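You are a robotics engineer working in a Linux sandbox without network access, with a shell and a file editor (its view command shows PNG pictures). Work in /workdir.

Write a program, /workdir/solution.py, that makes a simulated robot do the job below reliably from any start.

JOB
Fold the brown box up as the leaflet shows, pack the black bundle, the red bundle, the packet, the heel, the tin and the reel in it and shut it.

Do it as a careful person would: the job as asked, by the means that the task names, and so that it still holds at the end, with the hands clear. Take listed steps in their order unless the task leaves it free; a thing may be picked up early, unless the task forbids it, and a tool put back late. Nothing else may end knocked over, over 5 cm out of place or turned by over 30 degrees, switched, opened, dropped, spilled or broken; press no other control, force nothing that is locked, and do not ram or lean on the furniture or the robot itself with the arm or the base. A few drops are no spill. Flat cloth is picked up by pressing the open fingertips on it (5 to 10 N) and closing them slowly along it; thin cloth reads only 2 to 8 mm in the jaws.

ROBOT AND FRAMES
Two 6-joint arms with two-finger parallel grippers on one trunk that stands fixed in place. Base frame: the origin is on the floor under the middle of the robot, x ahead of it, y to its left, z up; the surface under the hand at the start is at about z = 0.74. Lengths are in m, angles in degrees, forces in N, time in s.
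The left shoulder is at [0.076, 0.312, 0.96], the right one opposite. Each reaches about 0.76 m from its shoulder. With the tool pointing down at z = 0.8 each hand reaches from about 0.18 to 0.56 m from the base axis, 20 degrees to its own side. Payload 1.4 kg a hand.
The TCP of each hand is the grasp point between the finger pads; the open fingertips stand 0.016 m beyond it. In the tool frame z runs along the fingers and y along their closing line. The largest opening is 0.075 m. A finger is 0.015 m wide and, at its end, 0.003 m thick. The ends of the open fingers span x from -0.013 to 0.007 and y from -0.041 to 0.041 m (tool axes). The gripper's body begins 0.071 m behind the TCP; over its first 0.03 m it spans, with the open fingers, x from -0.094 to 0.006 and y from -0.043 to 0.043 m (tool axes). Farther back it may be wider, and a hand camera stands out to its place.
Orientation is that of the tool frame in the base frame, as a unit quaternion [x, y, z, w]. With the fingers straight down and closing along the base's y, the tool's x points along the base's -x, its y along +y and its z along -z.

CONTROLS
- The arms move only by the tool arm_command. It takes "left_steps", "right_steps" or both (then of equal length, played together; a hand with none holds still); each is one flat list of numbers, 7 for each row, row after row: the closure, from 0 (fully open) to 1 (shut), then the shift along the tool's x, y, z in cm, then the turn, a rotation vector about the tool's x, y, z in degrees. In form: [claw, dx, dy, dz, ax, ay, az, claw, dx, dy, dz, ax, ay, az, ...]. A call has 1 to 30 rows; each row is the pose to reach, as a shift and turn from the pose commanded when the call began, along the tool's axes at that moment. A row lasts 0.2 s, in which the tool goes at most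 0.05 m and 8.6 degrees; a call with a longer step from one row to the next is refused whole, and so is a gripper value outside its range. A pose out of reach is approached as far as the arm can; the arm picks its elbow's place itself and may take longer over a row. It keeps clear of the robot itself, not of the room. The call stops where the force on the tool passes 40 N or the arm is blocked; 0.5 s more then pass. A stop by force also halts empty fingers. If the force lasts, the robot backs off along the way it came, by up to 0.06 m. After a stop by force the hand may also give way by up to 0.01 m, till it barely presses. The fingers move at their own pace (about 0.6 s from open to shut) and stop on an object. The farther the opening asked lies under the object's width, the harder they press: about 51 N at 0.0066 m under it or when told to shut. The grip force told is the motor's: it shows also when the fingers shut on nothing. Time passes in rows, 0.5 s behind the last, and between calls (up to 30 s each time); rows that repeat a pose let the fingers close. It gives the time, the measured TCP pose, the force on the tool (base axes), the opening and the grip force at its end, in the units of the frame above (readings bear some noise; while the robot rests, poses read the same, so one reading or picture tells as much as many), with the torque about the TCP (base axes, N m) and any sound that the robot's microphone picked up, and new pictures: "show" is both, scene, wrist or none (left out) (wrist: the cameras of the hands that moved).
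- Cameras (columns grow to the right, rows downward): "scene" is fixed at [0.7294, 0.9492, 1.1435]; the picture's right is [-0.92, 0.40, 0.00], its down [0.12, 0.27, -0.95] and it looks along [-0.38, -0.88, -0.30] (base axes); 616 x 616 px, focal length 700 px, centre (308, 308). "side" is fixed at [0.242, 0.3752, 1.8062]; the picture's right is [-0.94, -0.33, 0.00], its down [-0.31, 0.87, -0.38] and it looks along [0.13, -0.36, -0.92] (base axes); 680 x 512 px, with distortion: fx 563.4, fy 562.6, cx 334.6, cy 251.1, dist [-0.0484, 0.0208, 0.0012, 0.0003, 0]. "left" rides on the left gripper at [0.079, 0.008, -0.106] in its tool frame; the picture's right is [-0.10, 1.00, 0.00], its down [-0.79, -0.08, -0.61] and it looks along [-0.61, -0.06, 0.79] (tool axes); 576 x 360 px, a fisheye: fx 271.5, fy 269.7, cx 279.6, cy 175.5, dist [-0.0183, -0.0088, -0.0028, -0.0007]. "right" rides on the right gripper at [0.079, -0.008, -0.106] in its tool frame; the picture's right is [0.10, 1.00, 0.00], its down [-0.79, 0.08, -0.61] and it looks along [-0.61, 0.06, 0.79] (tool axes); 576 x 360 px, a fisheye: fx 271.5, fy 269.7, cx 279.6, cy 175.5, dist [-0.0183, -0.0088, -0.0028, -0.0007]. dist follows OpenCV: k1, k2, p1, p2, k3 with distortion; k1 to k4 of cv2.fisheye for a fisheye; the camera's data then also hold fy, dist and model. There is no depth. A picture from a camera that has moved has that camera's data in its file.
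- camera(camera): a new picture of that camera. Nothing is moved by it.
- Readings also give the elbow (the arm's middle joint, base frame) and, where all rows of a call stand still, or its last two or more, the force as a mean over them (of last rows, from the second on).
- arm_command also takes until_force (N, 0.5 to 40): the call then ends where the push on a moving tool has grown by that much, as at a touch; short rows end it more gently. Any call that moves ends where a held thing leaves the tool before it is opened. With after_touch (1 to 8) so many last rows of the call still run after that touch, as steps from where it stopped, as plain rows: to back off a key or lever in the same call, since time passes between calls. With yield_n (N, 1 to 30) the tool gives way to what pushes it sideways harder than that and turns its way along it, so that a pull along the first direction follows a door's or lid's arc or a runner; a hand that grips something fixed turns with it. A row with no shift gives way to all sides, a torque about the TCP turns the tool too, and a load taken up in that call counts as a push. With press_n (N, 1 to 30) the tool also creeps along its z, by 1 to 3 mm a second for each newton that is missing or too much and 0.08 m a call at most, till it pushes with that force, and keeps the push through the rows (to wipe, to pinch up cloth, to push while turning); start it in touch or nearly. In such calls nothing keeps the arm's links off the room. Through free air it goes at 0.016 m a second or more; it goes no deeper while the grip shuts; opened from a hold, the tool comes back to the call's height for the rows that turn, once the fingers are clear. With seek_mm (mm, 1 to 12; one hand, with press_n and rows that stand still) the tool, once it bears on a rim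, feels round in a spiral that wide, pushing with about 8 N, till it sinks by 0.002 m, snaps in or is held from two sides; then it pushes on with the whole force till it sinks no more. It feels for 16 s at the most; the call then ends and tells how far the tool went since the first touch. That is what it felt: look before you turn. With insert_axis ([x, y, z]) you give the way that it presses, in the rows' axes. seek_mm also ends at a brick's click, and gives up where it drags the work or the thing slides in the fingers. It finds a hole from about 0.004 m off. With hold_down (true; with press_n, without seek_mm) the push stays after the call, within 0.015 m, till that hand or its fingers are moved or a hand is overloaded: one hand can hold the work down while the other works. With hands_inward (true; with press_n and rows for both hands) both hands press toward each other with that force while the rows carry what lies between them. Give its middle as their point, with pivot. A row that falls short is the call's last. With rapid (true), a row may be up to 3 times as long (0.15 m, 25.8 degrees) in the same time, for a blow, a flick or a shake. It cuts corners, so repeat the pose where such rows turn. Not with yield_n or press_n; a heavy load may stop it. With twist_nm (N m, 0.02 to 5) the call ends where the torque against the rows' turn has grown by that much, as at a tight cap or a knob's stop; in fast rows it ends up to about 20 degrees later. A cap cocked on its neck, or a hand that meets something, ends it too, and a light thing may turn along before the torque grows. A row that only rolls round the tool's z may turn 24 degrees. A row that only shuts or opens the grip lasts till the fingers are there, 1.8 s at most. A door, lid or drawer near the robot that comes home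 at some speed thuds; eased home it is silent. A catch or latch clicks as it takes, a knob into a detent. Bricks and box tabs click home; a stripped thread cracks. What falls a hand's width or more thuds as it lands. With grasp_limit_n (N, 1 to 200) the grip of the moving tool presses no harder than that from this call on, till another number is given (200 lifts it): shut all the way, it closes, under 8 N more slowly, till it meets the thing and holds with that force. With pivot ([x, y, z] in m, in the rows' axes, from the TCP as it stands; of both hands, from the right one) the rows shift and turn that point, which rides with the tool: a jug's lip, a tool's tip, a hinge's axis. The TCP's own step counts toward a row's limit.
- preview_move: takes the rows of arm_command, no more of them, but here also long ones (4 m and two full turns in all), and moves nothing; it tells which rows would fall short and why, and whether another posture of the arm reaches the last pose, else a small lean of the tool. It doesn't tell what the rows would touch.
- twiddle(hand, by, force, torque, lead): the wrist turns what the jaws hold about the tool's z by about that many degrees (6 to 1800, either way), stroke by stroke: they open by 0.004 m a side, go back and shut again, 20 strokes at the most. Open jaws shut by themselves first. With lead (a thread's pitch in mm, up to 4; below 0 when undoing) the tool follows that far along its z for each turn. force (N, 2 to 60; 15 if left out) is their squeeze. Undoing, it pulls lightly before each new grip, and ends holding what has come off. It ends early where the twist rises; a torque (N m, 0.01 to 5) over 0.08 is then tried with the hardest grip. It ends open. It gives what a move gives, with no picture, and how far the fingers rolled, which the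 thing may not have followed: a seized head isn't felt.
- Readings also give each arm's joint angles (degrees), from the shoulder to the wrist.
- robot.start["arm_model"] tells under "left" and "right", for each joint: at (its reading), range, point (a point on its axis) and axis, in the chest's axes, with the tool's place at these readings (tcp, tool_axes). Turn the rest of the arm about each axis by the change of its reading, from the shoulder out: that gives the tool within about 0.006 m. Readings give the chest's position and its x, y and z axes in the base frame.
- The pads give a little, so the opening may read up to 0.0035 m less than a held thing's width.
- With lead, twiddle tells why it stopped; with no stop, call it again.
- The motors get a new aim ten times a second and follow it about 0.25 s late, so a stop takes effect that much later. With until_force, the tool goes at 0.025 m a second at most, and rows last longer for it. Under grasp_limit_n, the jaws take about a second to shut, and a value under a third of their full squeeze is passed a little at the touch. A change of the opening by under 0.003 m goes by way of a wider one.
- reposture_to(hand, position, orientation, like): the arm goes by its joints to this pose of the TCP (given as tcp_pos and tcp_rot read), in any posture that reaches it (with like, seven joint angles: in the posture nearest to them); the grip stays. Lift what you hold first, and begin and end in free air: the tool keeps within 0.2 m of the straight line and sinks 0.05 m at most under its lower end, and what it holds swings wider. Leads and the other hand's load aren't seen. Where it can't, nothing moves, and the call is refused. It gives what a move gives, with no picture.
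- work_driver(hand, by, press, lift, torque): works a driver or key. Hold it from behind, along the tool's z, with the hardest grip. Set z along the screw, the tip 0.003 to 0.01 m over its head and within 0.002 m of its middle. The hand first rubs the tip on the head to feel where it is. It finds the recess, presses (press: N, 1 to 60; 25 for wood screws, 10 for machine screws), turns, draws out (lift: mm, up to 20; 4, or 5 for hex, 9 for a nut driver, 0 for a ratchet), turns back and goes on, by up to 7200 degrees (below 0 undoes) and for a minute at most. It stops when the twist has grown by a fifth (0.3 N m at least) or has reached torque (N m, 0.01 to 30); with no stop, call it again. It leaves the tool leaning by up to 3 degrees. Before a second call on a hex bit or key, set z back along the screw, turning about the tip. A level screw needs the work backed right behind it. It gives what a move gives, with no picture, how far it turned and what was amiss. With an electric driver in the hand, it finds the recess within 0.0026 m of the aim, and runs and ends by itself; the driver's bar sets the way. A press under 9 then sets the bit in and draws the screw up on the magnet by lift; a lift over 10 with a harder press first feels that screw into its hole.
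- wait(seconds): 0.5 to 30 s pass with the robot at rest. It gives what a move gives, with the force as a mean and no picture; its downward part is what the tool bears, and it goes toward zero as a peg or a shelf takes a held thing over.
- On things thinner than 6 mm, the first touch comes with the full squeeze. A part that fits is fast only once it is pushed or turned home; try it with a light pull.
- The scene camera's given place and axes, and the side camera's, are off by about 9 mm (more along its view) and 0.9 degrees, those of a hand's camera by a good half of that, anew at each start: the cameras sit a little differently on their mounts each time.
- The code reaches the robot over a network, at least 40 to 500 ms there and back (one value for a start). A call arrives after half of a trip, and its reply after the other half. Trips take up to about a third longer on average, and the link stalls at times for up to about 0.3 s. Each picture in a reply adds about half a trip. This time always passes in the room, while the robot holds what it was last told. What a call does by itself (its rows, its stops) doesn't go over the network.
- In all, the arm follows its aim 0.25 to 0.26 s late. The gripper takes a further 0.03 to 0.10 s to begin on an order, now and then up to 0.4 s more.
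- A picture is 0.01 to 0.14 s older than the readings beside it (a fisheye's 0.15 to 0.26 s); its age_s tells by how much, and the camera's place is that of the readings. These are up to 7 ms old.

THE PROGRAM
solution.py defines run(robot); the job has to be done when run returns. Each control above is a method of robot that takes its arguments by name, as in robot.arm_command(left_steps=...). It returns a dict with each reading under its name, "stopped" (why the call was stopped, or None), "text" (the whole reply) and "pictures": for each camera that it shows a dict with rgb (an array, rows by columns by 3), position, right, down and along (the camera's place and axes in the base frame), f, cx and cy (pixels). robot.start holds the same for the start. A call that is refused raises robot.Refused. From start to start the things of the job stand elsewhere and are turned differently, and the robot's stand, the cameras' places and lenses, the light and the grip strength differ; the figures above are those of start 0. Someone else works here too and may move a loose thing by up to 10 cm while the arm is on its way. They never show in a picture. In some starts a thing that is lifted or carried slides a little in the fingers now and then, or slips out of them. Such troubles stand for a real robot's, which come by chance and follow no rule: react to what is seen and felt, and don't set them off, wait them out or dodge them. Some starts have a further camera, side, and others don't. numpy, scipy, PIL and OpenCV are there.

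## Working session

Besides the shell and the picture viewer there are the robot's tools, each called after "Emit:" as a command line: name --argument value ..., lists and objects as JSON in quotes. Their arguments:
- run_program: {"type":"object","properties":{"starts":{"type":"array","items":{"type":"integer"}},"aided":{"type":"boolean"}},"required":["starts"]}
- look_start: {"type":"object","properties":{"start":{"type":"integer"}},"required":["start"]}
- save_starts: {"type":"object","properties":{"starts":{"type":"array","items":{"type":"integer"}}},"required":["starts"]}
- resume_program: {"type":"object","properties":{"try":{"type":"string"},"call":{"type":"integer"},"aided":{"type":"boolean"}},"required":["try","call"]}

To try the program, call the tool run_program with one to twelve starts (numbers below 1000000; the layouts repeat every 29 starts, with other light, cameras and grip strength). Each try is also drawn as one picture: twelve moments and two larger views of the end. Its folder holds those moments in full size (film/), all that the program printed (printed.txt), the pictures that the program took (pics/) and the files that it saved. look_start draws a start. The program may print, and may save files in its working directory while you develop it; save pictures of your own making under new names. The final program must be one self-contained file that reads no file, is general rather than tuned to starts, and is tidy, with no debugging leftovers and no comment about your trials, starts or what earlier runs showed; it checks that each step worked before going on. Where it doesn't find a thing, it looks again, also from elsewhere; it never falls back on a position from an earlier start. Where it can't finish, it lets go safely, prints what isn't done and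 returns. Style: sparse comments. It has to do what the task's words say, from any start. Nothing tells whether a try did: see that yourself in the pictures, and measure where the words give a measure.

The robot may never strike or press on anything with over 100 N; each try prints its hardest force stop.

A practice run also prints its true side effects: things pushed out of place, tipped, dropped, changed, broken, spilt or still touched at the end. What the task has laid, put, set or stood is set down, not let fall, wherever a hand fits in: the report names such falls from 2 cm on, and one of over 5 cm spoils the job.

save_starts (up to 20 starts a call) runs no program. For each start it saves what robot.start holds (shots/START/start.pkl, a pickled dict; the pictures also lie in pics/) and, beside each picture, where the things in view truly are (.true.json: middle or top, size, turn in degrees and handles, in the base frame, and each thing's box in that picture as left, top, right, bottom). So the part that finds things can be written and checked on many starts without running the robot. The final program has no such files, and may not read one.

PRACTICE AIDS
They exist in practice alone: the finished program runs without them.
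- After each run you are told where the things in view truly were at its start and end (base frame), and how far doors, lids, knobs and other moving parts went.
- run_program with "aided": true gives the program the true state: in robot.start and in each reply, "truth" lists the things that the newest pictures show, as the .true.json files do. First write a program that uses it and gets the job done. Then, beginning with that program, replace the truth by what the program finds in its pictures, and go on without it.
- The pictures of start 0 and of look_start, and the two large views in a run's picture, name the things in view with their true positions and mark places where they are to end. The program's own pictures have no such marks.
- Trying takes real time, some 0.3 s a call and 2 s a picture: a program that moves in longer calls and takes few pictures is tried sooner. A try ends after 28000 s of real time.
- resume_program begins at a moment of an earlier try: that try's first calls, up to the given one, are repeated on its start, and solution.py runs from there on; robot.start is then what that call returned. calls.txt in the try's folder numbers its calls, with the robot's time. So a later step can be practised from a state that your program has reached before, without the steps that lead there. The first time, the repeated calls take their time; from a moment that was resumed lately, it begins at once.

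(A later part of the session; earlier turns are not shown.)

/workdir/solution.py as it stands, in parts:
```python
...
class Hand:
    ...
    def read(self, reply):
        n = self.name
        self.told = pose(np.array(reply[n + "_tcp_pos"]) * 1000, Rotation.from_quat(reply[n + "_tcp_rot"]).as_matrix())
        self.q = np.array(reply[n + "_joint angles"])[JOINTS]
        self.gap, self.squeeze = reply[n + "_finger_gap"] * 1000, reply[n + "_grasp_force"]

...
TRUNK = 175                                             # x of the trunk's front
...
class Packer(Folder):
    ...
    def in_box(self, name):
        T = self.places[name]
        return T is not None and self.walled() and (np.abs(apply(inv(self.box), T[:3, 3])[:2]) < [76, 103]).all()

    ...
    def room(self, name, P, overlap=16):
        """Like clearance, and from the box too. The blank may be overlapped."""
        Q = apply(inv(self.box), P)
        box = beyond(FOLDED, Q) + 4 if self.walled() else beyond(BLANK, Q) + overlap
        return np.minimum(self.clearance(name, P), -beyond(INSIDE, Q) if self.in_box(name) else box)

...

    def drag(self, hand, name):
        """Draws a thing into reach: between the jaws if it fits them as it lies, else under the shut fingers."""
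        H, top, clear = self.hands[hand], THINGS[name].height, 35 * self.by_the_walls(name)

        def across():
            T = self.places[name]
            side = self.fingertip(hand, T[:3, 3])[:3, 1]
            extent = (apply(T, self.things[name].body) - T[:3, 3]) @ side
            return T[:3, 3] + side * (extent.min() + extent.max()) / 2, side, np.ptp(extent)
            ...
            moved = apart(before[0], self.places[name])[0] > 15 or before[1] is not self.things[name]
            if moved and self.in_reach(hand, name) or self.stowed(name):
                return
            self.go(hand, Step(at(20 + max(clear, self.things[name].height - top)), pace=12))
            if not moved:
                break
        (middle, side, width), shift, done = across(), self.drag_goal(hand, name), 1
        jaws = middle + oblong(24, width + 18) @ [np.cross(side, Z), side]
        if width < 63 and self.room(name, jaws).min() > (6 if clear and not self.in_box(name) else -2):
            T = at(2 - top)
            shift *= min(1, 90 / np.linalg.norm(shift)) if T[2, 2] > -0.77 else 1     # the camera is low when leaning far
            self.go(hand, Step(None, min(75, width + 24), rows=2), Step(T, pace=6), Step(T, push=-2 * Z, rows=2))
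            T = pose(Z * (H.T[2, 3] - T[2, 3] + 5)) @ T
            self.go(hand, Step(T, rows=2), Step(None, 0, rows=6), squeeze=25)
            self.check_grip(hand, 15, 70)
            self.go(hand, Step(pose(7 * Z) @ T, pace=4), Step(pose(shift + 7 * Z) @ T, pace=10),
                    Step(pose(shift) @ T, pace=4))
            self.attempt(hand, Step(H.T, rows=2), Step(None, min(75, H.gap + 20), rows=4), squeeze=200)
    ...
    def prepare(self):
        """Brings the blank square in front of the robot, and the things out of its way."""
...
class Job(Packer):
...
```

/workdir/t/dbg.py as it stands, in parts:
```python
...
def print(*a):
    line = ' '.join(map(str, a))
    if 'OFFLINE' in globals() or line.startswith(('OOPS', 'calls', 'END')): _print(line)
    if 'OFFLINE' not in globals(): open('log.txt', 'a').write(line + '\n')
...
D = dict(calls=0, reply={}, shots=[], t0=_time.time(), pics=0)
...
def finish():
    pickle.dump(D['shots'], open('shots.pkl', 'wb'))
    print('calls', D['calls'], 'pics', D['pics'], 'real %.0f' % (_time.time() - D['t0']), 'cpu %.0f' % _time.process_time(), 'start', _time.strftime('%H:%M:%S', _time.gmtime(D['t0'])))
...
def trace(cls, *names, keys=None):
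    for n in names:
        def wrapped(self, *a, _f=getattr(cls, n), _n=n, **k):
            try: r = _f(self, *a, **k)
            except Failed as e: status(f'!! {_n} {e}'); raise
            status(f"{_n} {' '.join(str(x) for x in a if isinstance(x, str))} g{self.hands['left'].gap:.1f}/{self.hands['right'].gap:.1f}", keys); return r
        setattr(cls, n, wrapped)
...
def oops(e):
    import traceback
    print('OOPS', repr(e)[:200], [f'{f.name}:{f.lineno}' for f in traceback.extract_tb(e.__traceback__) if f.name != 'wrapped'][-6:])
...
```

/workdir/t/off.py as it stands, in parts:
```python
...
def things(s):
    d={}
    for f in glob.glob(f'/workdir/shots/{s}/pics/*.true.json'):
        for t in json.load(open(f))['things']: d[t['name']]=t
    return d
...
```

View /tmp/b.png

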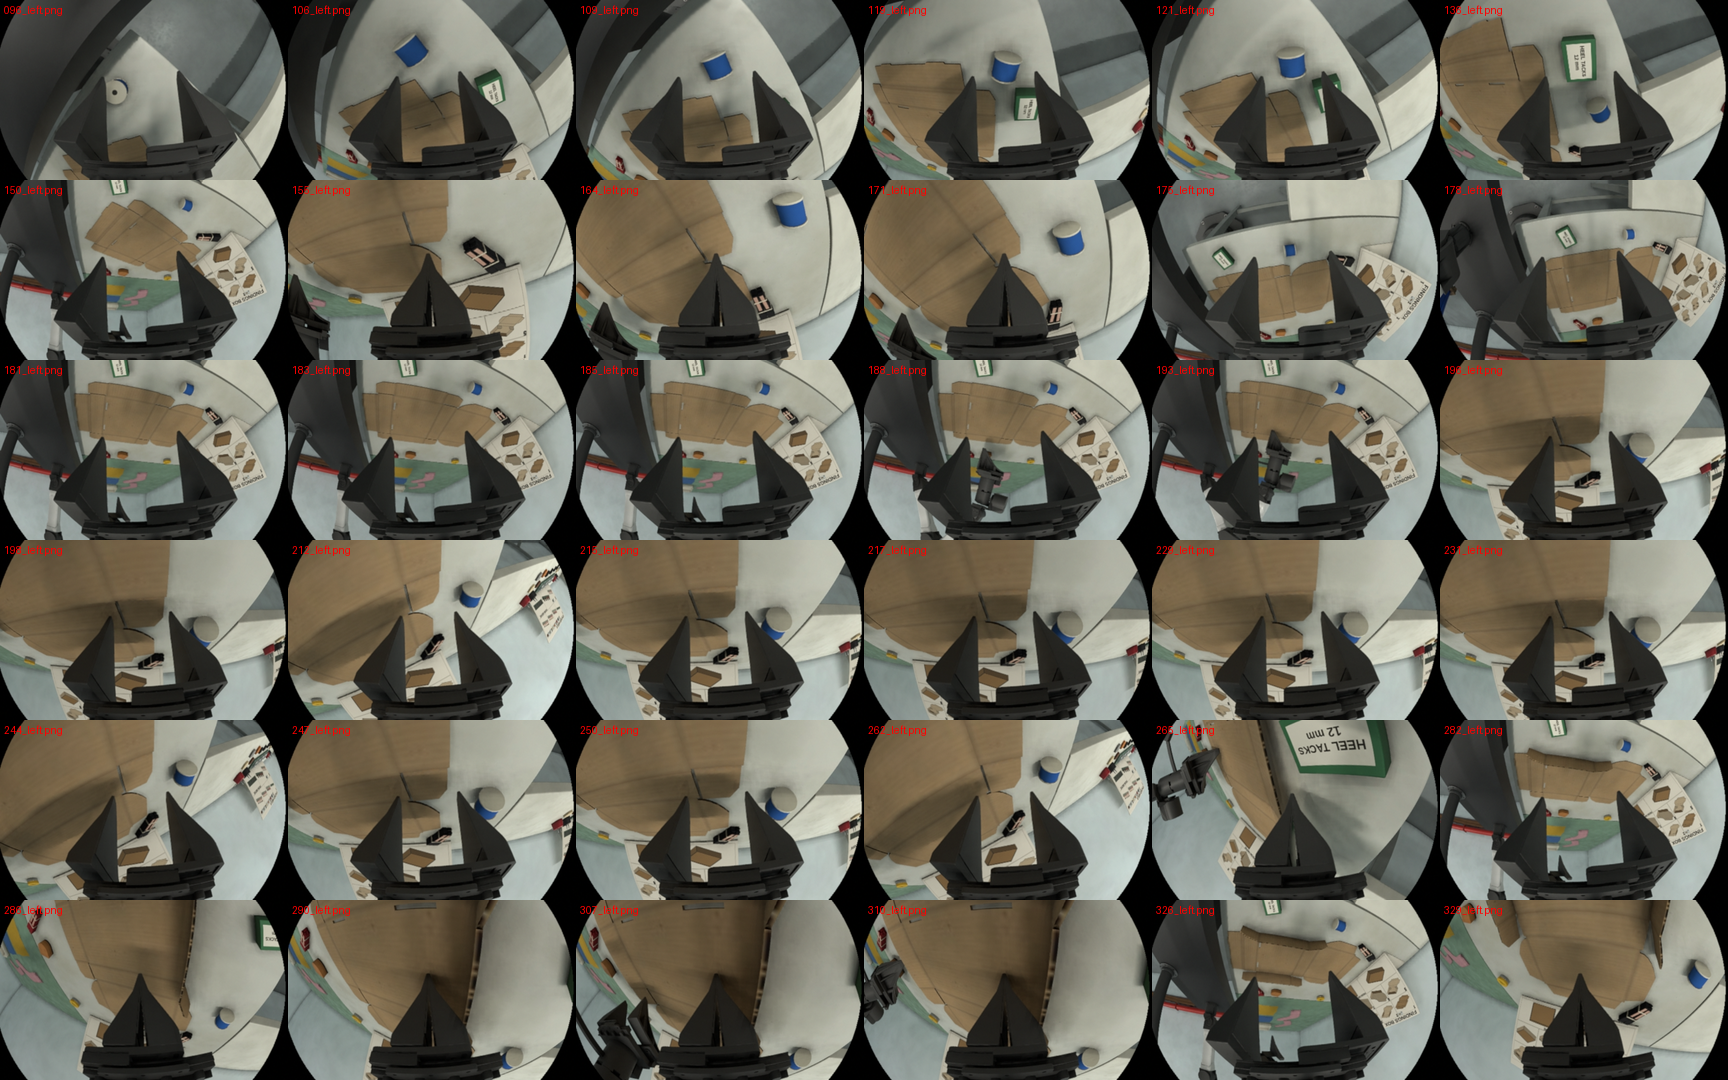

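```bash
cd /workdir && sed -n 93,110p runs/107_start93445/calls.txt; grep -n "TRUNK" solution.py; grep -n -i "reel" solution.py; sed -n 820,880p solution.py; for d in runs/*start*; do s=${d##*start}; if [ $((s % 29)) -eq 7 ] 2>/dev/null; then echo $d $(ls $d/pics 2>/dev/null| wc -l); fi; done 2>/dev/null | tail -14; cat t/x4.py | head -60; cat t/g.sh t/s.sh
```

```text
93 133.3 s arm_command
94 135.5 s arm_command
95 138.8 s arm_command
96 139.1 s camera
97 140.8 s arm_command
98 141.2 s camera
99 142.2 s arm_command
100 144.4 s arm_command
101 147.6 s arm_command
102 149.0 s arm_command
103 150.2 s arm_command
104 151.0 s arm_command
105 153.8 s arm_command
106 157.2 s arm_command
107 158.6 s arm_command
108 160.4 s arm_command
109 164.2 s arm_command
110 164.7 s camera
1608:TRUNK = 175                                             # x of the trunk's front
1634:        return (x > TRUNK) & (x < self.edge + 620) & (np.abs(y - self.middle) < TABLE_HALF + spare)
1719:        return np.min([P[..., 0] - TRUNK - 8] + [-depth_in(self.things[n].outline, apply(inv(T), P))
1771:        tilt -= np.interp(tip[0] - TRUNK, [25, 65, 95, 155], [30, 15, 15, 0])
968:    Thing("reel", (137, 28, 0.35), arc(16), (2, 28, 30), 33, 0, arc(17.5)))}
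970:FALLEN = [TIN_UPSIDE_DOWN, TIN_UPSIDE_DOWN.tipped(rot(X, 90)), THINGS["reel"].tipped(rot(Y, 90)),
1604:    ("packet", -22, 70, 180), ("black bundle", 5, 17, 180), ("reel", 36, 72, 90),


# ---- seeing the things to pack

def oblong(length, width):
    return np.array([(1, 1), (1, -1), (-1, -1), (-1, 1)]) * [length / 2, width / 2]


def arc(radius, first=0, last=340):
    a = np.radians(np.arange(first, last + 1, 20))
    return radius * np.c_[np.cos(a), -np.sin(a)]


def prism(outline, heights):
    return np.array([(*p, z) for p in outline for z in heights]).reshape(-1, 3)


def coloured(picture, hue, spread, least):
    stray = np.abs(wrap(picture.hue - hue))
    return ramp(stray, spread + 3, spread - 3) * ramp(picture.saturation, 0.85 * least, 1.15 * least)


def pink_strips(picture, mask):
    return coloured(picture, -12, 20, 0.12) * ramp(picture.saturation, 0.45, 0.35)


def ties(picture, mask):
    lines = cv2.morphologyEx(picture.light, cv2.MORPH_TOPHAT, np.ones((7, 7)))
    amid = cv2.morphologyEx(mask, cv2.MORPH_CLOSE, np.ones((9, 9)))
    return np.maximum(pink_strips(picture, mask), amid * ramp(lines, 0.4, 0.7))


def speckle(picture, mask):
    grain = np.abs(picture.light - cv2.medianBlur(picture.light, 5))
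    grain = cv2.medianBlur(np.uint8(np.minimum(2500 * grain, 255)), 9).astype(np.float32)
    return ramp(grain - 1.5 * np.median(grain[picture.free > 0]), 12, 26)


class Thing:
    """A thing's look: hue, its spread and the least saturation; the outline and heights of the coloured part; the turn
    after which it looks the same; a pale part on top; marks amid its colour. It is gripped across y, `width` wide."""

    def __init__(self, name, colour, outline, heights, width, period, patch=(), marks=None):
        rim = between(np.r_[outline, outline[:1]], max(1, 24 // len(outline)))
        self.name, self.colour, self.marks = name, colour, marks
        self.body, self.patch = prism(rim, heights[:2]), prism(patch, heights[1:])
        self.measure(outline, width, heights[-1], period)

    def measure(self, outline, width, height, period):
        self.outline, self.width, self.height, self.period = outline, width, height, period
        self.radius = np.linalg.norm(outline, axis=1).max()
        self.jaws = np.array([(x, s * (width / 2 + y), 0) for x in (-24, -14, -4, 7) for y in (3, 11) for s in (1, -1)])

    def tipped(self, R, marks=None):
        """The same thing after it has fallen over by the rotation R."""
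        other, solid = copy(self), prism(self.outline, (0, self.height)) @ R.T
        length, width, height = np.ptp(solid, axis=0).tolist()
        T = pose(-solid.min(0) - [length / 2, width / 2, 0], R)
        other.body, other.patch, other.marks = apply(T, self.body), apply(T, self.patch), marks
        other.measure(oblong(length, width), max(width, 0.75 * self.width), height, 360)
        return other
runs/074_start7 0
runs/075_start7 0
runs/076_start7 0
runs/079_start7 0
runs/082_start7 0
runs/083_start7 0
runs/084_start7 0
runs/087_start7 0
runs/088_start7 0
runs/089_start7 0
runs/093_start4299 0
runs/100_start7 344
runs/104_start45392 442
runs/107_start93445 442
def save(j,n): print('== stage',n,'at call',D['calls'],'t',D['reply'].get('time_s'))
import sys
trace(Packer,'slide_blank','drag','pick','set_down','topple',keys=())
trace(Folder,'pinch_ear','push_over',keys=('side','ear'))
trace(Folder,'take_wall','raise_front','roll_front','latch_front',keys=('front','top','inner','back','side'))
trace(Folder,'back_up','take_edge','carry','take_front',keys=('back','lid','wing','flap'))
trace(Job,'lower_lid','bend_flap','tuck_flap','press_lid',keys=('back wall','lid','flap'))
def _T(*n): return ' '.join(f"{SHORT(k)}={tru(k).get('now',np.nan):.0f}" for k in n)
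_go=Worker.go
def _go2(s,h,*st,**k):
    _go(s,h,*st,**k);f=sys._getframe(1)
    if f.f_code.co_name=='roll_front' and 'aim' in f.f_locals:
        H=s.hands[h];print('     roll aim',int(f.f_locals['aim']),'F %.1f'%f.f_locals['force'],s.where(h,TIP+Y*H.gap/2)[::2],_T('front','top','inner','left side','left front ear','right front ear'))
Worker.go=_go2
_at=Worker.attempt
def _at2(s,h,*st,**k):
    r=_at(s,h,*st,**k)
    if sys._getframe(1).f_code.co_name=='latch_front': print('     latch',s.where(h)[::2],'gap %.1f'%s.hands[h].gap,'grip',D['reply'].get(h+'_grasp_force'),'F %.0f'%s.hands[h].push[2],_T('front','top','inner'))
    return r
Worker.attempt=_at2
_fo=Job.follow
def _fo2(s,**l):
    _fo(s,**l);b=tru('brown box');print('     fol',' '.join(f"{h[0]} {s.load[h]:.1f} {s.where(h).round().astype(int)}{(MIRROR[h]*apply(inv(s.frame(h))@l[h][0],TIP))[::2].round().astype(int)}" for h in l),_T('back','lid','flap'),b and np.round(np.array(b['centre'][:2])*1000))
Job.follow=_fo2
_pk=Job.pack
_gl=Packer.glance
def _gl2(s,h,n,*a):
    r=_gl(s,h,n,*a);D['seen']=r and apply(inv(s.box),s.places[n][:3,3]).round();return r
Packer.glance=_gl2
def _pk2(s,h,n):
    _pk(s,h,n);t=tru(n);B=true_box({u['name']:u for u in D['reply'].get('truth',[])})
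    print('  packed',n,'in_box',n not in s.loose,'seen',D['seen'],'true',t and B is not None and (apply(inv(B),np.array(t['centre'])*1000).round(),t['tilt']))
Job.pack=_pk2
_sl=Packer.slot
def _sl2(s,h,n):
    T=_sl(s,h,n)
    if T is not SLOTS[n]: print('  SLOT',n,T[:2,3])
    return T
Packer.slot=_sl2
_rec=Packer.recover
def _rec2(s):
    e=sys.exc_info()[1]
    if e is not None:
        import traceback;print('  RECOVER',D['calls'],str(e)[:90],[f.name for f in traceback.extract_tb(e.__traceback__) if f.name not in('wrapped','_go2')][-6:]);D['rec']=D.get('rec',0)+1
        if D['rec']>MAXREC: raise RuntimeError('too many')
    _rec(s)
Packer.recover=_rec2
MAXREC=9
def stages(j,first='a'):
    try:
        if first<='a':
            j.prepare();print('home',j.home[:2,3],'middle',j.middle,'edge %.0f'%j.edge,{n:T is not None and apply(inv(j.home),T[:3,3])[:2].round().tolist() for n,T in j.places.items()});save(j,'a')
        if first<='b': j.fold();save(j,'h')
        if first<='h': j.fill();save(j,'p')
        j.close();j.rig.call('camera',camera='scene');print('END ok',_T('back','lid','flap'))
    except Exception as e: oops(e)
    finish()
_sd=Packer.set_down
def run(robot): stages(Job(robot))
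g () 
{ 
    grep -E "^#($2) " runs/$1/replies.txt | python3 -c "
import sys,re
for l in sys.stdin:
    g=lambda k:(re.search(k+r': ([^|]*)',l) or [0,''])[1].strip()
    h='$3'
    print(l.split()[0],g('time_s'),g(h+'_tcp_pos'),g(h+'_force'),'gap',g(h+'_finger_gap'),g(h+'_grasp_force'),(re.search('(stopped[^|]{0,170}|heard[^|]*)',l) or [''])[0])
"
}
s(){ sed -n "/${2:-== stage h}/,/${3:-== stage p}/p" runs/$1/log.txt | grep -vE "^ +fol |^#[0-9]+ (pick|set_down|look) " | sed 's/stowed False//; s/array//g; s/[][()]//g; s/  */ /g; s/\.,/,/g; s/ bundle//' | cut -c1-${W:-125}; }
```

```bash
cd /workdir && sed -n 2010,2335p solution.py
```

```text
            self.look()
            if self.at_home((7, 2)):
                break
            first = flat(self.box)
            ways = {h: apart(at(h, first), at(h, self.home))[0] for h in HANDS}
            longest = max(ways.values())
            stretch = min(longest, 90)
            path = [blend(first, self.home, t) for t in np.linspace(0, stretch / longest, int(stretch / 12) + 2)[1:]]
            pushes = {h: -max(3, 11 * ways[h] / longest) * Z for h in HANDS}
            self.rig.move(**{h: [Step(at(h, first, 25), pace=12), Step(at(h, first, 1), pace=6),
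                                 Step(at(h, first), push=pushes[h], rows=2)] for h in HANDS})
            for _ in range(4):
                self.rig.move(**{h: [Step(at(h, B), push=pushes[h]) for B in path] for h in HANDS})
                short = {h: (apply(at(h, path[-1]), TIP) - H.tip) * [1, 1, 0] for h, H in self.hands.items()}
                if max(map(np.linalg.norm, short.values())) < 3:
                    break
                for h, v in short.items():
                    pushes[h][:2] = np.clip(pushes[h] + 0.9 * v / self.hands[h].give(unit(v)), -7, 7)[:2]
                path = path[-1:] * 2
            self.box = path[-1]
            self.rig.move(**{h: [Step(push=-3 * Z, rows=2), Step(at(h, self.box, 40), pace=10)] for h in HANDS})

    def tidy(self, pictures=()):
        """Finds the loose things and sets aside those that are in the way."""
        self.find(self.loose, pictures)
        seen = [name for name in self.loose if self.places[name] is not None]
        for name in sorted(seen, key=lambda n: self.places[n][0, 3]):
            self.set_aside(name, self.hindrance)
        self.park()
        self.look()

    def prepare(self):
        """Brings the blank square in front of the robot, and the things out of its way."""
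        pictures = self.calibrate()
        self.edge = apply(self.box, [(-181, 100, 0), (-181, -100, 0), (-135, 145, 0), (-135, -145, 0)])[:, 0].min()
        self.middle = table_middle(pictures, apply(self.box, 70 * X)[1])
        self.home = on_table(np.clip(self.edge + 95, 355, 362), np.clip(self.middle, -30, 30))
        for _ in range(6):
            self.tidy(pictures)
            if self.at_home():
                return
            try:
                self.slide_blank()
            except Failed:
                self.recover()
            pictures = self.survey(SURVEY[1:])
            self.look()
        raise Failed("the blank could not be put in place")

    def tick_off(self, name):
        self.loose.remove(name)
        self.packed[name], self.places[name] = inv(self.box) @ self.places[name], None

    def slot(self, hand, name):
        """A thing's place in the box: its own, or the freest one if something has come to lie there."""
        own, thing = SLOTS[name], THINGS[name]
        spots = np.array([own] + [pose([x, y, 3], own[:3, :3]) for x in range(-45, 55, 5) for y in range(-75, 80, 5)])
        P, jaws = (np.array([apply(T, part) for T in spots]) for part in (np.r_[thing.body, thing.body / 2], thing.jaws))
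        crowding = -self.clearance(name, apply(self.box, P)).min(1)
        if crowding[0] < 8:
            return own
        taken = [depth_in(THINGS[n].outline, apply(inv(SLOTS[n]), P)).max(1).clip(0) for n in self.loose if n != name]
        barred = np.max([beyond(INSIDE, P).max(1) - 2, beyond(INSIDE, jaws).max(1) - 8,
                         self.radius(hand, apply(self.box, spots[:, :3, 3])) - 465], 0)
        far = np.linalg.norm(spots[:, :3, 3] - own[:3, 3], axis=1)
        return spots[np.argmin(crowding.clip(-3) + 0.25 * sum(taken) + 0.02 * far + 5 * barred.clip(0))]


# ---- shutting the lid, and the job as a whole

LID_LEANS = leans((48, -8, 52, 180), (90, -10, 45, 180), (115, -6, 44, 170), (150, -8, 32, 110), (180, -5, 25, 100))


class Job(Packer):
    def __init__(self, robot):
        super().__init__(robot)
        self.load = dict.fromkeys(HANDS, 0.0)
        self.left_to_do = ["fold the box", "pack the things", "shut the lid"]

    def follow(self, **legs):
        """One short move of each hand named. A hand that falls short along its way leans harder the next time."""
        for hand, (_, _, bounds, _) in legs.items():
            self.load[hand] = np.clip(self.load[hand], *bounds)
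        try:
            self.rig.move(**{h: [Step(T, 0, way * self.load[h] + drag, pace=8, rows=2)]
                             for h, (T, way, _, drag) in legs.items()})
        except Stopped:
            self.load = {h: load / 2 for h, load in self.load.items()}
            return
        for hand, (T, way, bounds, _) in legs.items():
            H = self.hands[hand]
            self.load[hand] = np.clip(self.load[hand] + 0.7 * ((apply(T, TIP) - H.tip) @ way) / H.give(way), *bounds)

    def on_lid(self, back, lid, bounds=(0, 6), drag=1.0, away=0.0):
        """The left fingers push near the lid's crease, so that the back wall rises before the lid comes down."""
        spot = [np.interp(back + lid, [40, 100, 130], values) for values in ([200, 190, 173], [80, 55, 45])]
        T, normal = self.against("left", "lid", dict(back=back, lid=lid), spot, *LID_LEANS(back + lid), away)
        return T, normal, bounds, np.cross(normal, self.box[:3, 1]) * drag

    def in_front(self, x, z, most=7.0, y=-38, forward=21):
        return self.at("right", [x, y, z], *lean(forward, 15, 90)), self.box[:3, 0], (0, most), 0 * Z

    def on_flap(self, swing, flap, out=32.0, away=0.0):
        """The right fingertips `out` mm from the flap's crease. They push toward the lid's crease, so the lid stays up."""
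        back = np.clip(self.angles["back"], 82, 90)
        T = self.against("right", "flap", dict(back=back, lid=swing - back, flap=flap), (277 + out, -38),
                         *lean(29, 15, 90), away)[0]
        return T, unit(apply(self.frame("right"), [80, 38, 55]) - apply(T, TIP)), (0, 0 if away else 7), 0 * Z

    def swing(self):
        """How far the lid has turned from lying open; 180 when it is shut."""
        return self.angles["back"] + self.angles["lid"]

    def lower_lid(self):
        """Pushes the lid over till the wings are inside, with the right fingers before the box as a stop."""
        back, lid = self.angles["back"], self.angles["lid"]
        self.travel("right", self.in_front(-98, 85)[0], 0)
        self.travel("left", self.on_lid(back, lid, away=12)[0] @ pose(-58 * Z), 0, height=150)
        self.aim()
        self.rig.move(left=[Step(self.on_lid(back, lid, away=12)[0], pace=12)],
                      right=[Step(self.in_front(-92, 35)[0], pace=12)])
        self.load.update(left=0.5, right=0.0)
        keys = [(60, max(lid, 20) + 5, 0), (90, max(lid + 10, 33), 0), (93, 50, 0.5), (94, 57, 1)]
        keys = [(back, lid, 0)] + [key for key in keys[:-1] if key[0] + key[1] > back + lid + 8] + keys[-1:]
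        for back, lid, drag in between(keys, 4):
            self.follow(left=self.on_lid(back, lid, drag=drag), right=self.in_front(-84, 35))
        for x, z in ((-104, 45), (-108, 104)):
            self.follow(left=self.on_lid(90, 59), right=self.in_front(x, z, 0))
        self.expect(3, dict(back=88))
        self.expect(8, dict(lid=63))

    def bend_flap(self):
        """Bends the flap till it will clear the front wall; how far from its crease the fingertips are, or None."""
        self.aim(scan=["flap"])
        for i in range(6):
            swing = self.swing()
            if not 138 < swing < 165:
                raise Failed("the lid is not where the flap can be tucked")
            self.follow(left=self.on_lid(90, 60), right=self.on_flap(swing, self.angles["flap"], away=8))
            self.aim()
            if i and abs(self.swing() - swing) < 2 and swing > 149.5:
                break
        swing, first, load = self.swing(), self.angles["flap"], self.load["left"]
        for t in (0, 0.25, 0.5, 0.75, 1, 1):
            self.follow(left=self.on_lid(90, swing - 90, (load + 1.5 * t, 8)),
                        right=self.on_flap(swing - t, first + (108 - first) * t))
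        self.expect(4, dict(back=89, lid=swing - 89))
        self.expect(3, dict(flap=102))
        self.aim()
        along, _, across = apply(inv(frames(self.angles)["lid"]), MIRROR["right"] * self.where("right")) - 277 * X
        if along < 3 and 15 < across < 40 and self.swing() < 162:
            return np.hypot(along, across)
        for x in (-80, -108):
            self.follow(left=self.on_lid(90, 59, (0, load)), right=self.in_front(x, 104, 0))
        self.expect(15, dict(flap=78))

    def tuck_flap(self):
        """Lowers the lid and goes down with its flap behind the front wall."""
        self.stand(self.loading("right"), (15, 6))
        self.lower_lid()
        out = self.bend_flap() or self.bend_flap() or self.bend_flap()
        if not out:
            raise Failed("the flap could not be bent")
        bounds, last = (self.load["left"], 10), 180 - np.degrees(np.arcsin((out + 1) / 148.7))
        for swing in np.linspace(self.swing(), last, 8)[1:]:
            self.follow(left=self.on_lid(90, swing - 89, bounds), right=self.on_flap(swing, 110, out))
        self.follow(left=self.on_lid(90, last - 87, bounds), right=self.on_flap(last + 1, 110, out))
        for lid, x, z in ((82, -80, 56), (86, -100, 88), (89, -100, 88)):
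            self.follow(left=self.on_lid(90, lid, bounds, 1.5), right=self.in_front(x, z, 0))
        self.expect(3, dict(back=89))
        self.expect(8, dict(lid=86))
        self.expect(1, dict(flap=90))
        self.aim()

    def press_lid(self, low):
        """Presses the lid's front edge down to this height, and gives it time to spring back."""
        self.travel("right", self.in_front(-56, 88)[0], 0, height=90)
        self.load["right"] = 0
        for z in (68, 56, low, low, low):
            self.follow(right=(self.in_front(-56, z)[0], -Z, (0, 12), 0 * Z))
        self.park("left")
        self.rig.wait(20)
        self.let_up("right", 60)
        self.rig.wait(20)
        self.expect(5, dict(back=89, lid=91))

    def ensure(self, what, done, act, *hinges):
        """Repeats an action till the pictures show that it has worked."""
        for again in range(4):
            if done():
                return
            try:
                if again and self.loose:
                    self.tidy()
                act()
            except Failed:
                self.recover()
                self.expect(25, {n: self.angles[n] for n in hinges})
            self.park()
            self.look(scan=hinges)
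        if not done():
            raise Failed(what)

    def stand(self, target, within=(12, 5)):
        """Slides the box to a place, by the best hold that it offers."""
        def slide():
            raised = [hand for hand in HANDS if self.angles[hand + " side"] > 55]
            if not raised:
                return self.slide_blank()
            hand = max(raised, key=lambda h: min(apply(B, MIRROR[h] * [-76, 200, 0])[0] for B in (self.box, target)))
            self.park(OTHER[hand])
            if self.latched() and apply(self.box, MIRROR[hand] * [-76, 130, 0])[0] > 240:
                self.take_front(hand, 31)
            else:
                self.take_wall(hand)
            self.shift_box(hand, target)
            self.let_go(hand, 40)

        self.ensure("the box could not be moved", lambda: np.less(apart(self.box, target), within).all(), slide)

    def latched(self):
        return self.rig.clicks >= 2 and self.walled()

    def fold_side(self, hand):
        def act():
            self.stand(self.home, (22, 7))
            self.side_up(hand)

        self.ensure(f"the {hand} side is not up", lambda: self.angles[hand + " side"] > 68, act, hand + " side")

    def fold_ears(self):
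        for hand in HANDS[::-1]:
            def act():
                self.stand(self.home, (22, 7))
                self.ears_in(hand)

            self.ensure(f"the {hand} ears are not in", lambda: not self.ears_out(hand), act,
                        *(f"{hand} {which} ear" for which in self.ears_out(hand)))

    def fold_flap(self):
        self.ensure("the flap is not in", lambda: self.angles["flap"] > 55, self.flap_in, "back", "lid", "flap")

    def fold(self):
        def front():
            self.fold_ears()
            self.stand(self.home, (22, 7))
            self.front_up()

        def wing(hand):
            self.fold_ears()
            self.wing_in(hand)

        for hand in HANDS:
            self.fold_side(hand)
        self.fold_ears()
        self.ensure("the front wall is not locked", self.latched, front, "front")
        self.expect(1, dict(front=90, top=82, inner=98))
        for hand in HANDS[::-1]:
            self.ensure(f"the {hand} wing is not in", lambda: self.angles[hand + " wing"] > 80, lambda: wing(hand),
                        "back", "lid", hand + " wing")
        self.fold_flap()

    def pack(self, side, name):
        """Sets a thing in its place in the box, and again if it is then seen somewhere else."""
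        for _ in range(4):
            self.stand(self.loading(side), (25, 10))
            hand, box, slot = self.hand_for(name), self.box, self.slot(side, name)
            slide = SNUG * (slot is SLOTS["red bundle"])
            if self.places[name] is not None and not self.in_box(name) and not self.in_reach(hand, name):
                self.make_way(hand, name)
            if hand := self.bring(name, lambda hand: self.frame(hand) @ slot, 80, slide):
                self.look()
                if not self.glance(hand, name, 0):
                    self.places[name] = self.box @ pose(slide * Y) @ slot
            if self.stowed(name, 12):
                return self.tick_off(name)
            if not hand and not self.shifted(box):
                break

    def fill(self):
        """Packs from left to right. Of one side's things the near ones go first, as the far ones are drawn past them."""
        for slack in (12, 20, 40):
            for hand in HANDS:
                own = [name for name in self.loose if SLOTS[name][1, 3] * SIDE[hand] > 0]
                while own:
                    self.stand(self.loading(hand), (25, 10))
                    own.sort(key=lambda name: (name != "red bundle", self.remoteness(name)))
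                    self.pack(hand, own.pop(0))
                self.park()
            self.look()
            self.find(self.loose, self.survey(SURVEY[1:]) if self.loose else ())
            for name in [name for name in self.loose if self.stowed(name, slack)]:
                self.tick_off(name)
            if not self.loose:
                return
        if any(T is not None for T in self.places.values()):
            raise Failed(f"these are not in the box: {', '.join(self.loose)}")

    def close(self):
        heights = iter((48, 45, 44, 44))

        def shut():
            if self.swing() < 168:
                self.expect(15, dict(flap=72))
                self.look(scan=["flap"])
                self.fold_flap()
                self.tuck_flap()
            if self.swing() >= 168:
                self.press_lid(next(heights))

        self.ensure("the lid does not stay shut", lambda: self.swing() > 179.2 and self.match > 0.8, shut, "back", "lid")


def run(robot):
    job = Job(robot)
    try:
        job.prepare()
        for stage in (job.fold, job.fill, job.close):
            stage()
            job.left_to_do.pop(0)
        print(f"The box is shut, but I lost sight of: {', '.join(job.loose)}." if job.loose else
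              "The box is folded, packed and shut.")
    except Exception as problem:
        print(f"Stopped, because {problem}. Not done: {', '.join(job.left_to_do)}.")
        with suppress(Failed):
            job.recover()
```

```bash
cd /workdir && sed -n 73,96p runs/107_start93445/calls.txt | tr '\n' ';'; echo; sed -n 70,100p runs/104_start45392/calls.txt | tr '\n' ';'; echo; ls runs/107_start93445/pics/*.png | sed 's/.*\///' | sed -n 42,56p | tr '\n' ' '; echo; grep -n "drag\|reel" runs/100_start7/log.txt | head -12 | cut -c1-260; grep -n "TRUNK" runs/100_start7/solution.py; ls runs/100_start7; cat t/dbg.py | head -90
```

```text
73 95.2 s camera;74 95.4 s camera;75 101.1 s arm_command;76 101.5 s camera;77 102.8 s arm_command;78 103.1 s camera;79 104.8 s arm_command;80 108.0 s arm_command;81 108.8 s arm_command;82 110.2 s arm_command;83 111.6 s arm_command;84 113.8 s arm_command;85 116.5 s arm_command;86 116.8 s camera;87 120.0 s arm_command;88 120.4 s camera;89 121.6 s arm_command;90 124.9 s arm_command;91 128.7 s arm_command;92 131.3 s arm_command;93 133.3 s arm_command;94 135.5 s arm_command;95 138.8 s arm_command;96 139.1 s camera;
70 88.2 s camera;71 90.2 s arm_command;72 90.6 s camera;73 96.7 s camera;74 96.8 s camera;75 102.8 s arm_command;76 103.1 s camera;77 104.4 s arm_command;78 104.8 s camera;79 106.5 s arm_command;80 109.7 s arm_command;81 110.5 s arm_command;82 111.9 s arm_command;83 113.3 s arm_command;84 115.5 s arm_command;85 118.1 s arm_command;86 118.4 s camera;87 121.7 s arm_command;88 122.0 s camera;89 123.2 s arm_command;90 126.5 s arm_command;91 130.2 s arm_command;92 132.6 s arm_command;93 134.6 s arm_command;94 136.8 s arm_command;95 139.7 s arm_command;96 140.1 s camera;97 141.6 s arm_command;98 143.8 s arm_command;99 147.0 s arm_command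;100 148.2 s arm_command;
088_right.png 089_left.png 091_right.png 094_left.png 096_left.png 106_left.png 109_left.png 119_left.png 121_left.png 136_left.png 150_left.png 151_right.png 155_left.png 156_right.png 164_left.png 
2:#78 drag left reel g75.0/74.8 (410,-48) y-26 t0 
3:#92 drag left reel g75.0/74.8 (410,-48) y-26 t0 
4:#106 drag left reel g75.0/74.8 (410,-48) y-26 t0 
5:#120 drag left reel g75.0/74.8 (410,-48) y-26 t0 
6:#134 drag left reel g75.0/74.8 (410,-48) y-26 t0 
7:#148 drag left reel g75.0/74.8 (410,-48) y-26 t0 
8:#162 drag left reel g75.0/74.8 (410,-48) y-26 t0 
9:#176 drag left reel g75.0/74.8 (410,-48) y-26 t0 
18:#232 drag left reel g51.3/75.1 (356,-29) y-1 t0 
19:#240 pick left reel g32.5/75.1 (356,-29) y-1 t0 
20:#244 set_down left reel g41.5/75.1 (356,-29) y-1 t0 
22:home [355. -30.] middle -74.55154691391705 edge 205 {'packet': [97.0, 214.0], 'black bundle': [307.0, 131.0], 'reel': [155.0, 227.0], 'red bundle': [-61.0, -283.0], 'tin': [313.0, -304.0], 'heel': [37.0, -283.0]}
1590:TRUNK = 175                                             # x of the trunk's front
1615:        return (x > TRUNK) & (x < self.edge + 620) & (np.abs(y - self.middle) < TABLE_HALF + spare)
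1689:        return np.min(others + [box, P[..., 0] - TRUNK - 8], 0)
1733:        tilt -= np.interp(tip[0] - TRUNK, [25, 65, 95, 155], [30, 15, 15, 0])
calls.txt
film
film.png
log.txt
pics
printed.txt
replies.txt
shots.pkl
solution.py

import pickle, time as _time
_print = print
def print(*a):
    line = ' '.join(map(str, a))
    if 'OFFLINE' in globals() or line.startswith(('OOPS', 'calls', 'END')): _print(line)
    if 'OFFLINE' not in globals(): open('log.txt', 'a').write(line + '\n')
np.set_printoptions(precision=1, suppress=True, linewidth=190)
SHORT = lambda n: n.replace('brown box ', '').replace('right ', 'R').replace('left ', 'L').replace('front ', 'f').replace('back ', 'b').replace('lid ', 'l').replace(' ', '')
KEY = lambda n: (lambda k: {'front wall': 'front', 'wall top': 'top', 'inner wall': 'inner', 'back wall': 'back', 'lid flap': 'flap'}.get(k, k))(n.replace('brown box ', '').replace('lid wing', 'wing'))
D = dict(calls=0, reply={}, shots=[], t0=_time.time(), pics=0)
_call = Rig.call
def _call2(self, control, **a):
    r = _call(self, control, **a); D['calls'] += 1; D['reply'] = r
    if control != 'camera': open('replies.txt', 'a').write(f"#{D['calls']} {control} " + ' | '.join(l for l in r['text'].split('\n') if not l.startswith(('chest', 'left_elbow', 'right_elbow', 'truth')) and 'torque' not in l and '_rot' not in l)[:1200] + '\n')
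    if control == 'reposture_to': print('   RESYNC', D['calls'], a['hand'])
    if control == 'wait':
        if r['stopped']: print('   WAITSTOP', r['stopped'])
        status('   waited', ('side', 'ear') if not self.clicks else ('wing', 'lid', 'back wall', 'flap'))
    for l in r['text'].split('\n'):
        if 'heard' in l: print('   SOUND', D['calls'], l[:120])
    return r
Rig.call = _call2
_picture = Rig.picture
def _picture2(self, name):
    p = _picture(self, name); r = D['reply']; D['pics'] += 1
    p.call = D['calls']; p.truth = {t['name']: t for t in r.get('truth', [])}
    D['shots'].append(dict(call=D['calls'], hand=name, T=p.T, q=p.q, way=p.way, gap=p.gap, truth=p.truth, told=self.hands[name].told, data={k: v for k, v in r['pictures'][name].items() if k != 'rgb'}, hands={h: (H.T, H.gap) for h, H in self.hands.items()}))
    return p
Rig.picture = _picture2
_send = Rig.send
def _send2(self, rows, *a):
    r = _send(self, rows, *a); short = [l for l in r['text'].split('\n') if 'out of reach' in l]
    if r['stopped'] or short: print('   STOP', D['calls'], list(rows[0]), str(r['stopped'] or short[0][58:])[:80], *[(self.hands[n].tip - [0, 0, TABLE]).round() for n in rows[0]]); return r
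    for n in rows[0]:
        H = self.hands[n]; d = apart(H.sent, H.told)
        if np.linalg.norm(H.push) < 0.5 and (d[0] > 24 or d[1] > 7) and len(rows) < 30: print('   OFF', D['calls'], n, '%.0f mm %.1f deg' % d, H.q)
    return r
Rig.send = _send2
def finish():
    pickle.dump(D['shots'], open('shots.pkl', 'wb'))
    print('calls', D['calls'], 'pics', D['pics'], 'real %.0f' % (_time.time() - D['t0']), 'cpu %.0f' % _time.process_time(), 'start', _time.strftime('%H:%M:%S', _time.gmtime(D['t0'])))
def true_box(tr):
    b = tr.get('brown box')
    if not b: return None
    R = rot(Z, b['yaw'] + 90)
    if b['tilt'] > 2: return pose(np.array(b['centre']) * 1000, R @ rot(Y, -b['tilt'])) @ pose(-1.2 * Z)
    return on_table(b['centre'][0] * 1000, b['centre'][1] * 1000, b['yaw'] + 90)
TR = {}
def status(tag='', keys=None):
    tr = {t['name']: t for t in D['reply'].get('truth', [])}; b = tr.get('brown box')
    print(f"#{D['calls']}", tag, b and f"({b['centre'][0]*1000:.0f},{b['centre'][1]*1000:.0f}) y{b['yaw']+90:.0f} t{b['tilt']}", ' '.join(f"{SHORT(KEY(n))}={t['now']:.0f}" for n, t in tr.items() if 'now' in t and abs(t['now']) > 2.5 and (keys is None or any(k in KEY(n) for k in keys))))
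_look = Worker.look
def _look2(self, *a, **k):
    import sys
    n0 = len(D['shots']); prior = (self.box, dict(self.angles), dict(self.doubt))
    s = _look(self, *a, **k); tr = {}
    for p in s.pictures: tr.update(p.truth)
    for sh in D['shots'][n0:]: sh.update(look=(n0, prior, k), by=sys._getframe(1).f_code.co_name, cal={h: (H.mount, H.arm.error, self.white[h]) for h, H in self.hands.items()})
    B = true_box(tr); e = ''
    if B is not None:
        D.setdefault('M', self.box @ inv(B)); E = inv(D['M'] @ B) @ self.box
        e = f"box err {E[:3,3].round().astype(int).tolist()} {heading(E[:3,0]):.0f}"
    A = {KEY(n): t['now'] for n, t in tr.items() if 'now' in t}
    print(f"#{D['calls']} look {sys._getframe(1).f_code.co_name} {''.join(p.hand[0] for p in s.pictures)} n{s.matched} s{s.share:.2f} {e}", ' '.join(f"{SHORT(n)}={A[n]:.0f}({self.angles[n]-A[n]:+.0f}{'?'*int(s.doubt[n]>4)})" for n in HINGES if n in A and (abs(self.angles[n] - A[n]) > 4 or prior[2][n] > 6)))
    return s
Worker.look = _look2
def trace(cls, *names, keys=None):
    for n in names:
        def wrapped(self, *a, _f=getattr(cls, n), _n=n, **k):
            try: r = _f(self, *a, **k)
            except Failed as e: status(f'!! {_n} {e}'); raise
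            status(f"{_n} {' '.join(str(x) for x in a if isinstance(x, str))} g{self.hands['left'].gap:.1f}/{self.hands['right'].gap:.1f}", keys); return r
        setattr(cls, n, wrapped)
def save(j, name):
    r = j.rig.robot; j.rig.robot = None; pickle.dump(({k: v for k, v in vars(j).items() if k not in ('rig', 'hands')}, j.rig.clicks, {h: ({k: v for k, v in vars(H).items() if k != 'arm'}, vars(H.arm)) for h, H in j.hands.items()}, D.get('M')), open(name + '.pkl', 'wb')); j.rig.robot = r
    print('== saved', name, 'at call', D['calls'], 't', D['reply'].get('time_s'))
def restore(cls, robot, path):
    import glob
    a, clicks, hands, D['M'] = pickle.load(open(glob.glob(f'/workdir/runs/{path}.pkl')[0], 'rb'))
    j = cls.__new__(cls); vars(j).update(a); j.rig = Rig.__new__(Rig); j.rig.robot, j.rig.clicks, j.rig.still = robot, clicks, False; j.hands = j.rig.hands = {}
    for h, (u, v) in hands.items():
        H = Hand.__new__(Hand); vars(H).update(u); H.arm = Arm.__new__(Arm); vars(H.arm).update(v); j.hands[h] = H; q = H.q; H.read(robot.start)
        if np.abs(q - H.q).max() > 2: print('restore mismatch', h, H.q - q)
    return j
def oops(e):
    import traceback
    print('OOPS', repr(e)[:200], [f'{f.name}:{f.lineno}' for f in traceback.extract_tb(e.__traceback__) if f.name != 'wrapped'][-6:])
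def snap(j, *cams):
    for c in cams: j.rig.call('camera', camera=c)
```

```bash
cd /workdir
python3 - <<'E'
import glob
f=[p for p in glob.glob('/workdir/src/*.py') if 'def drag(' in open(p).read()][0]
s=open(f).read()
old="""        if width < 63 and self.room(name, jaws).min() > (6 if clear and not self.in_box(name) else -2):
"""
new="""        needed = 6 if clear and not self.in_box(name) else -2
        if top > 25 and middle[0] < TRUNK + 45:         # a tall thing would tip under the shut fingers
            needed -= 13
        if width < 63 and self.room(name, jaws).min() > needed:
"""
assert s.count(old)==1
open(f,'w').write(s.replace(old,new))
open('/workdir/t/x10.py','w').write('''
trace(Packer,'slide_blank','drag','pick','set_down','topple',keys=())
_gl=Packer.glance
def _gl2(s,h,n,*a):
    r=_gl(s,h,n,*a);t={u['name']:u for u in D['reply'].get('truth',[])}.get(n)
    print('  glance',n,r and s.places[n][:2,3],'h',s.things[n].height,'true',t and (t['centre'],t['tilt']));return r
Packer.glance=_gl2
class Enough(BaseException): pass
def _sb(s): raise Enough()
Packer.slide_blank=_sb
def run(robot):
    j=Job(robot)
    try: j.prepare()
    except Enough: pass
    except Exception as e: oops(e)
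    finish()
''')
E
cat src/*.py t/dbg.py t/x10.py > solution.py && python3 -c "import solution"
```

```text
(no output)
```

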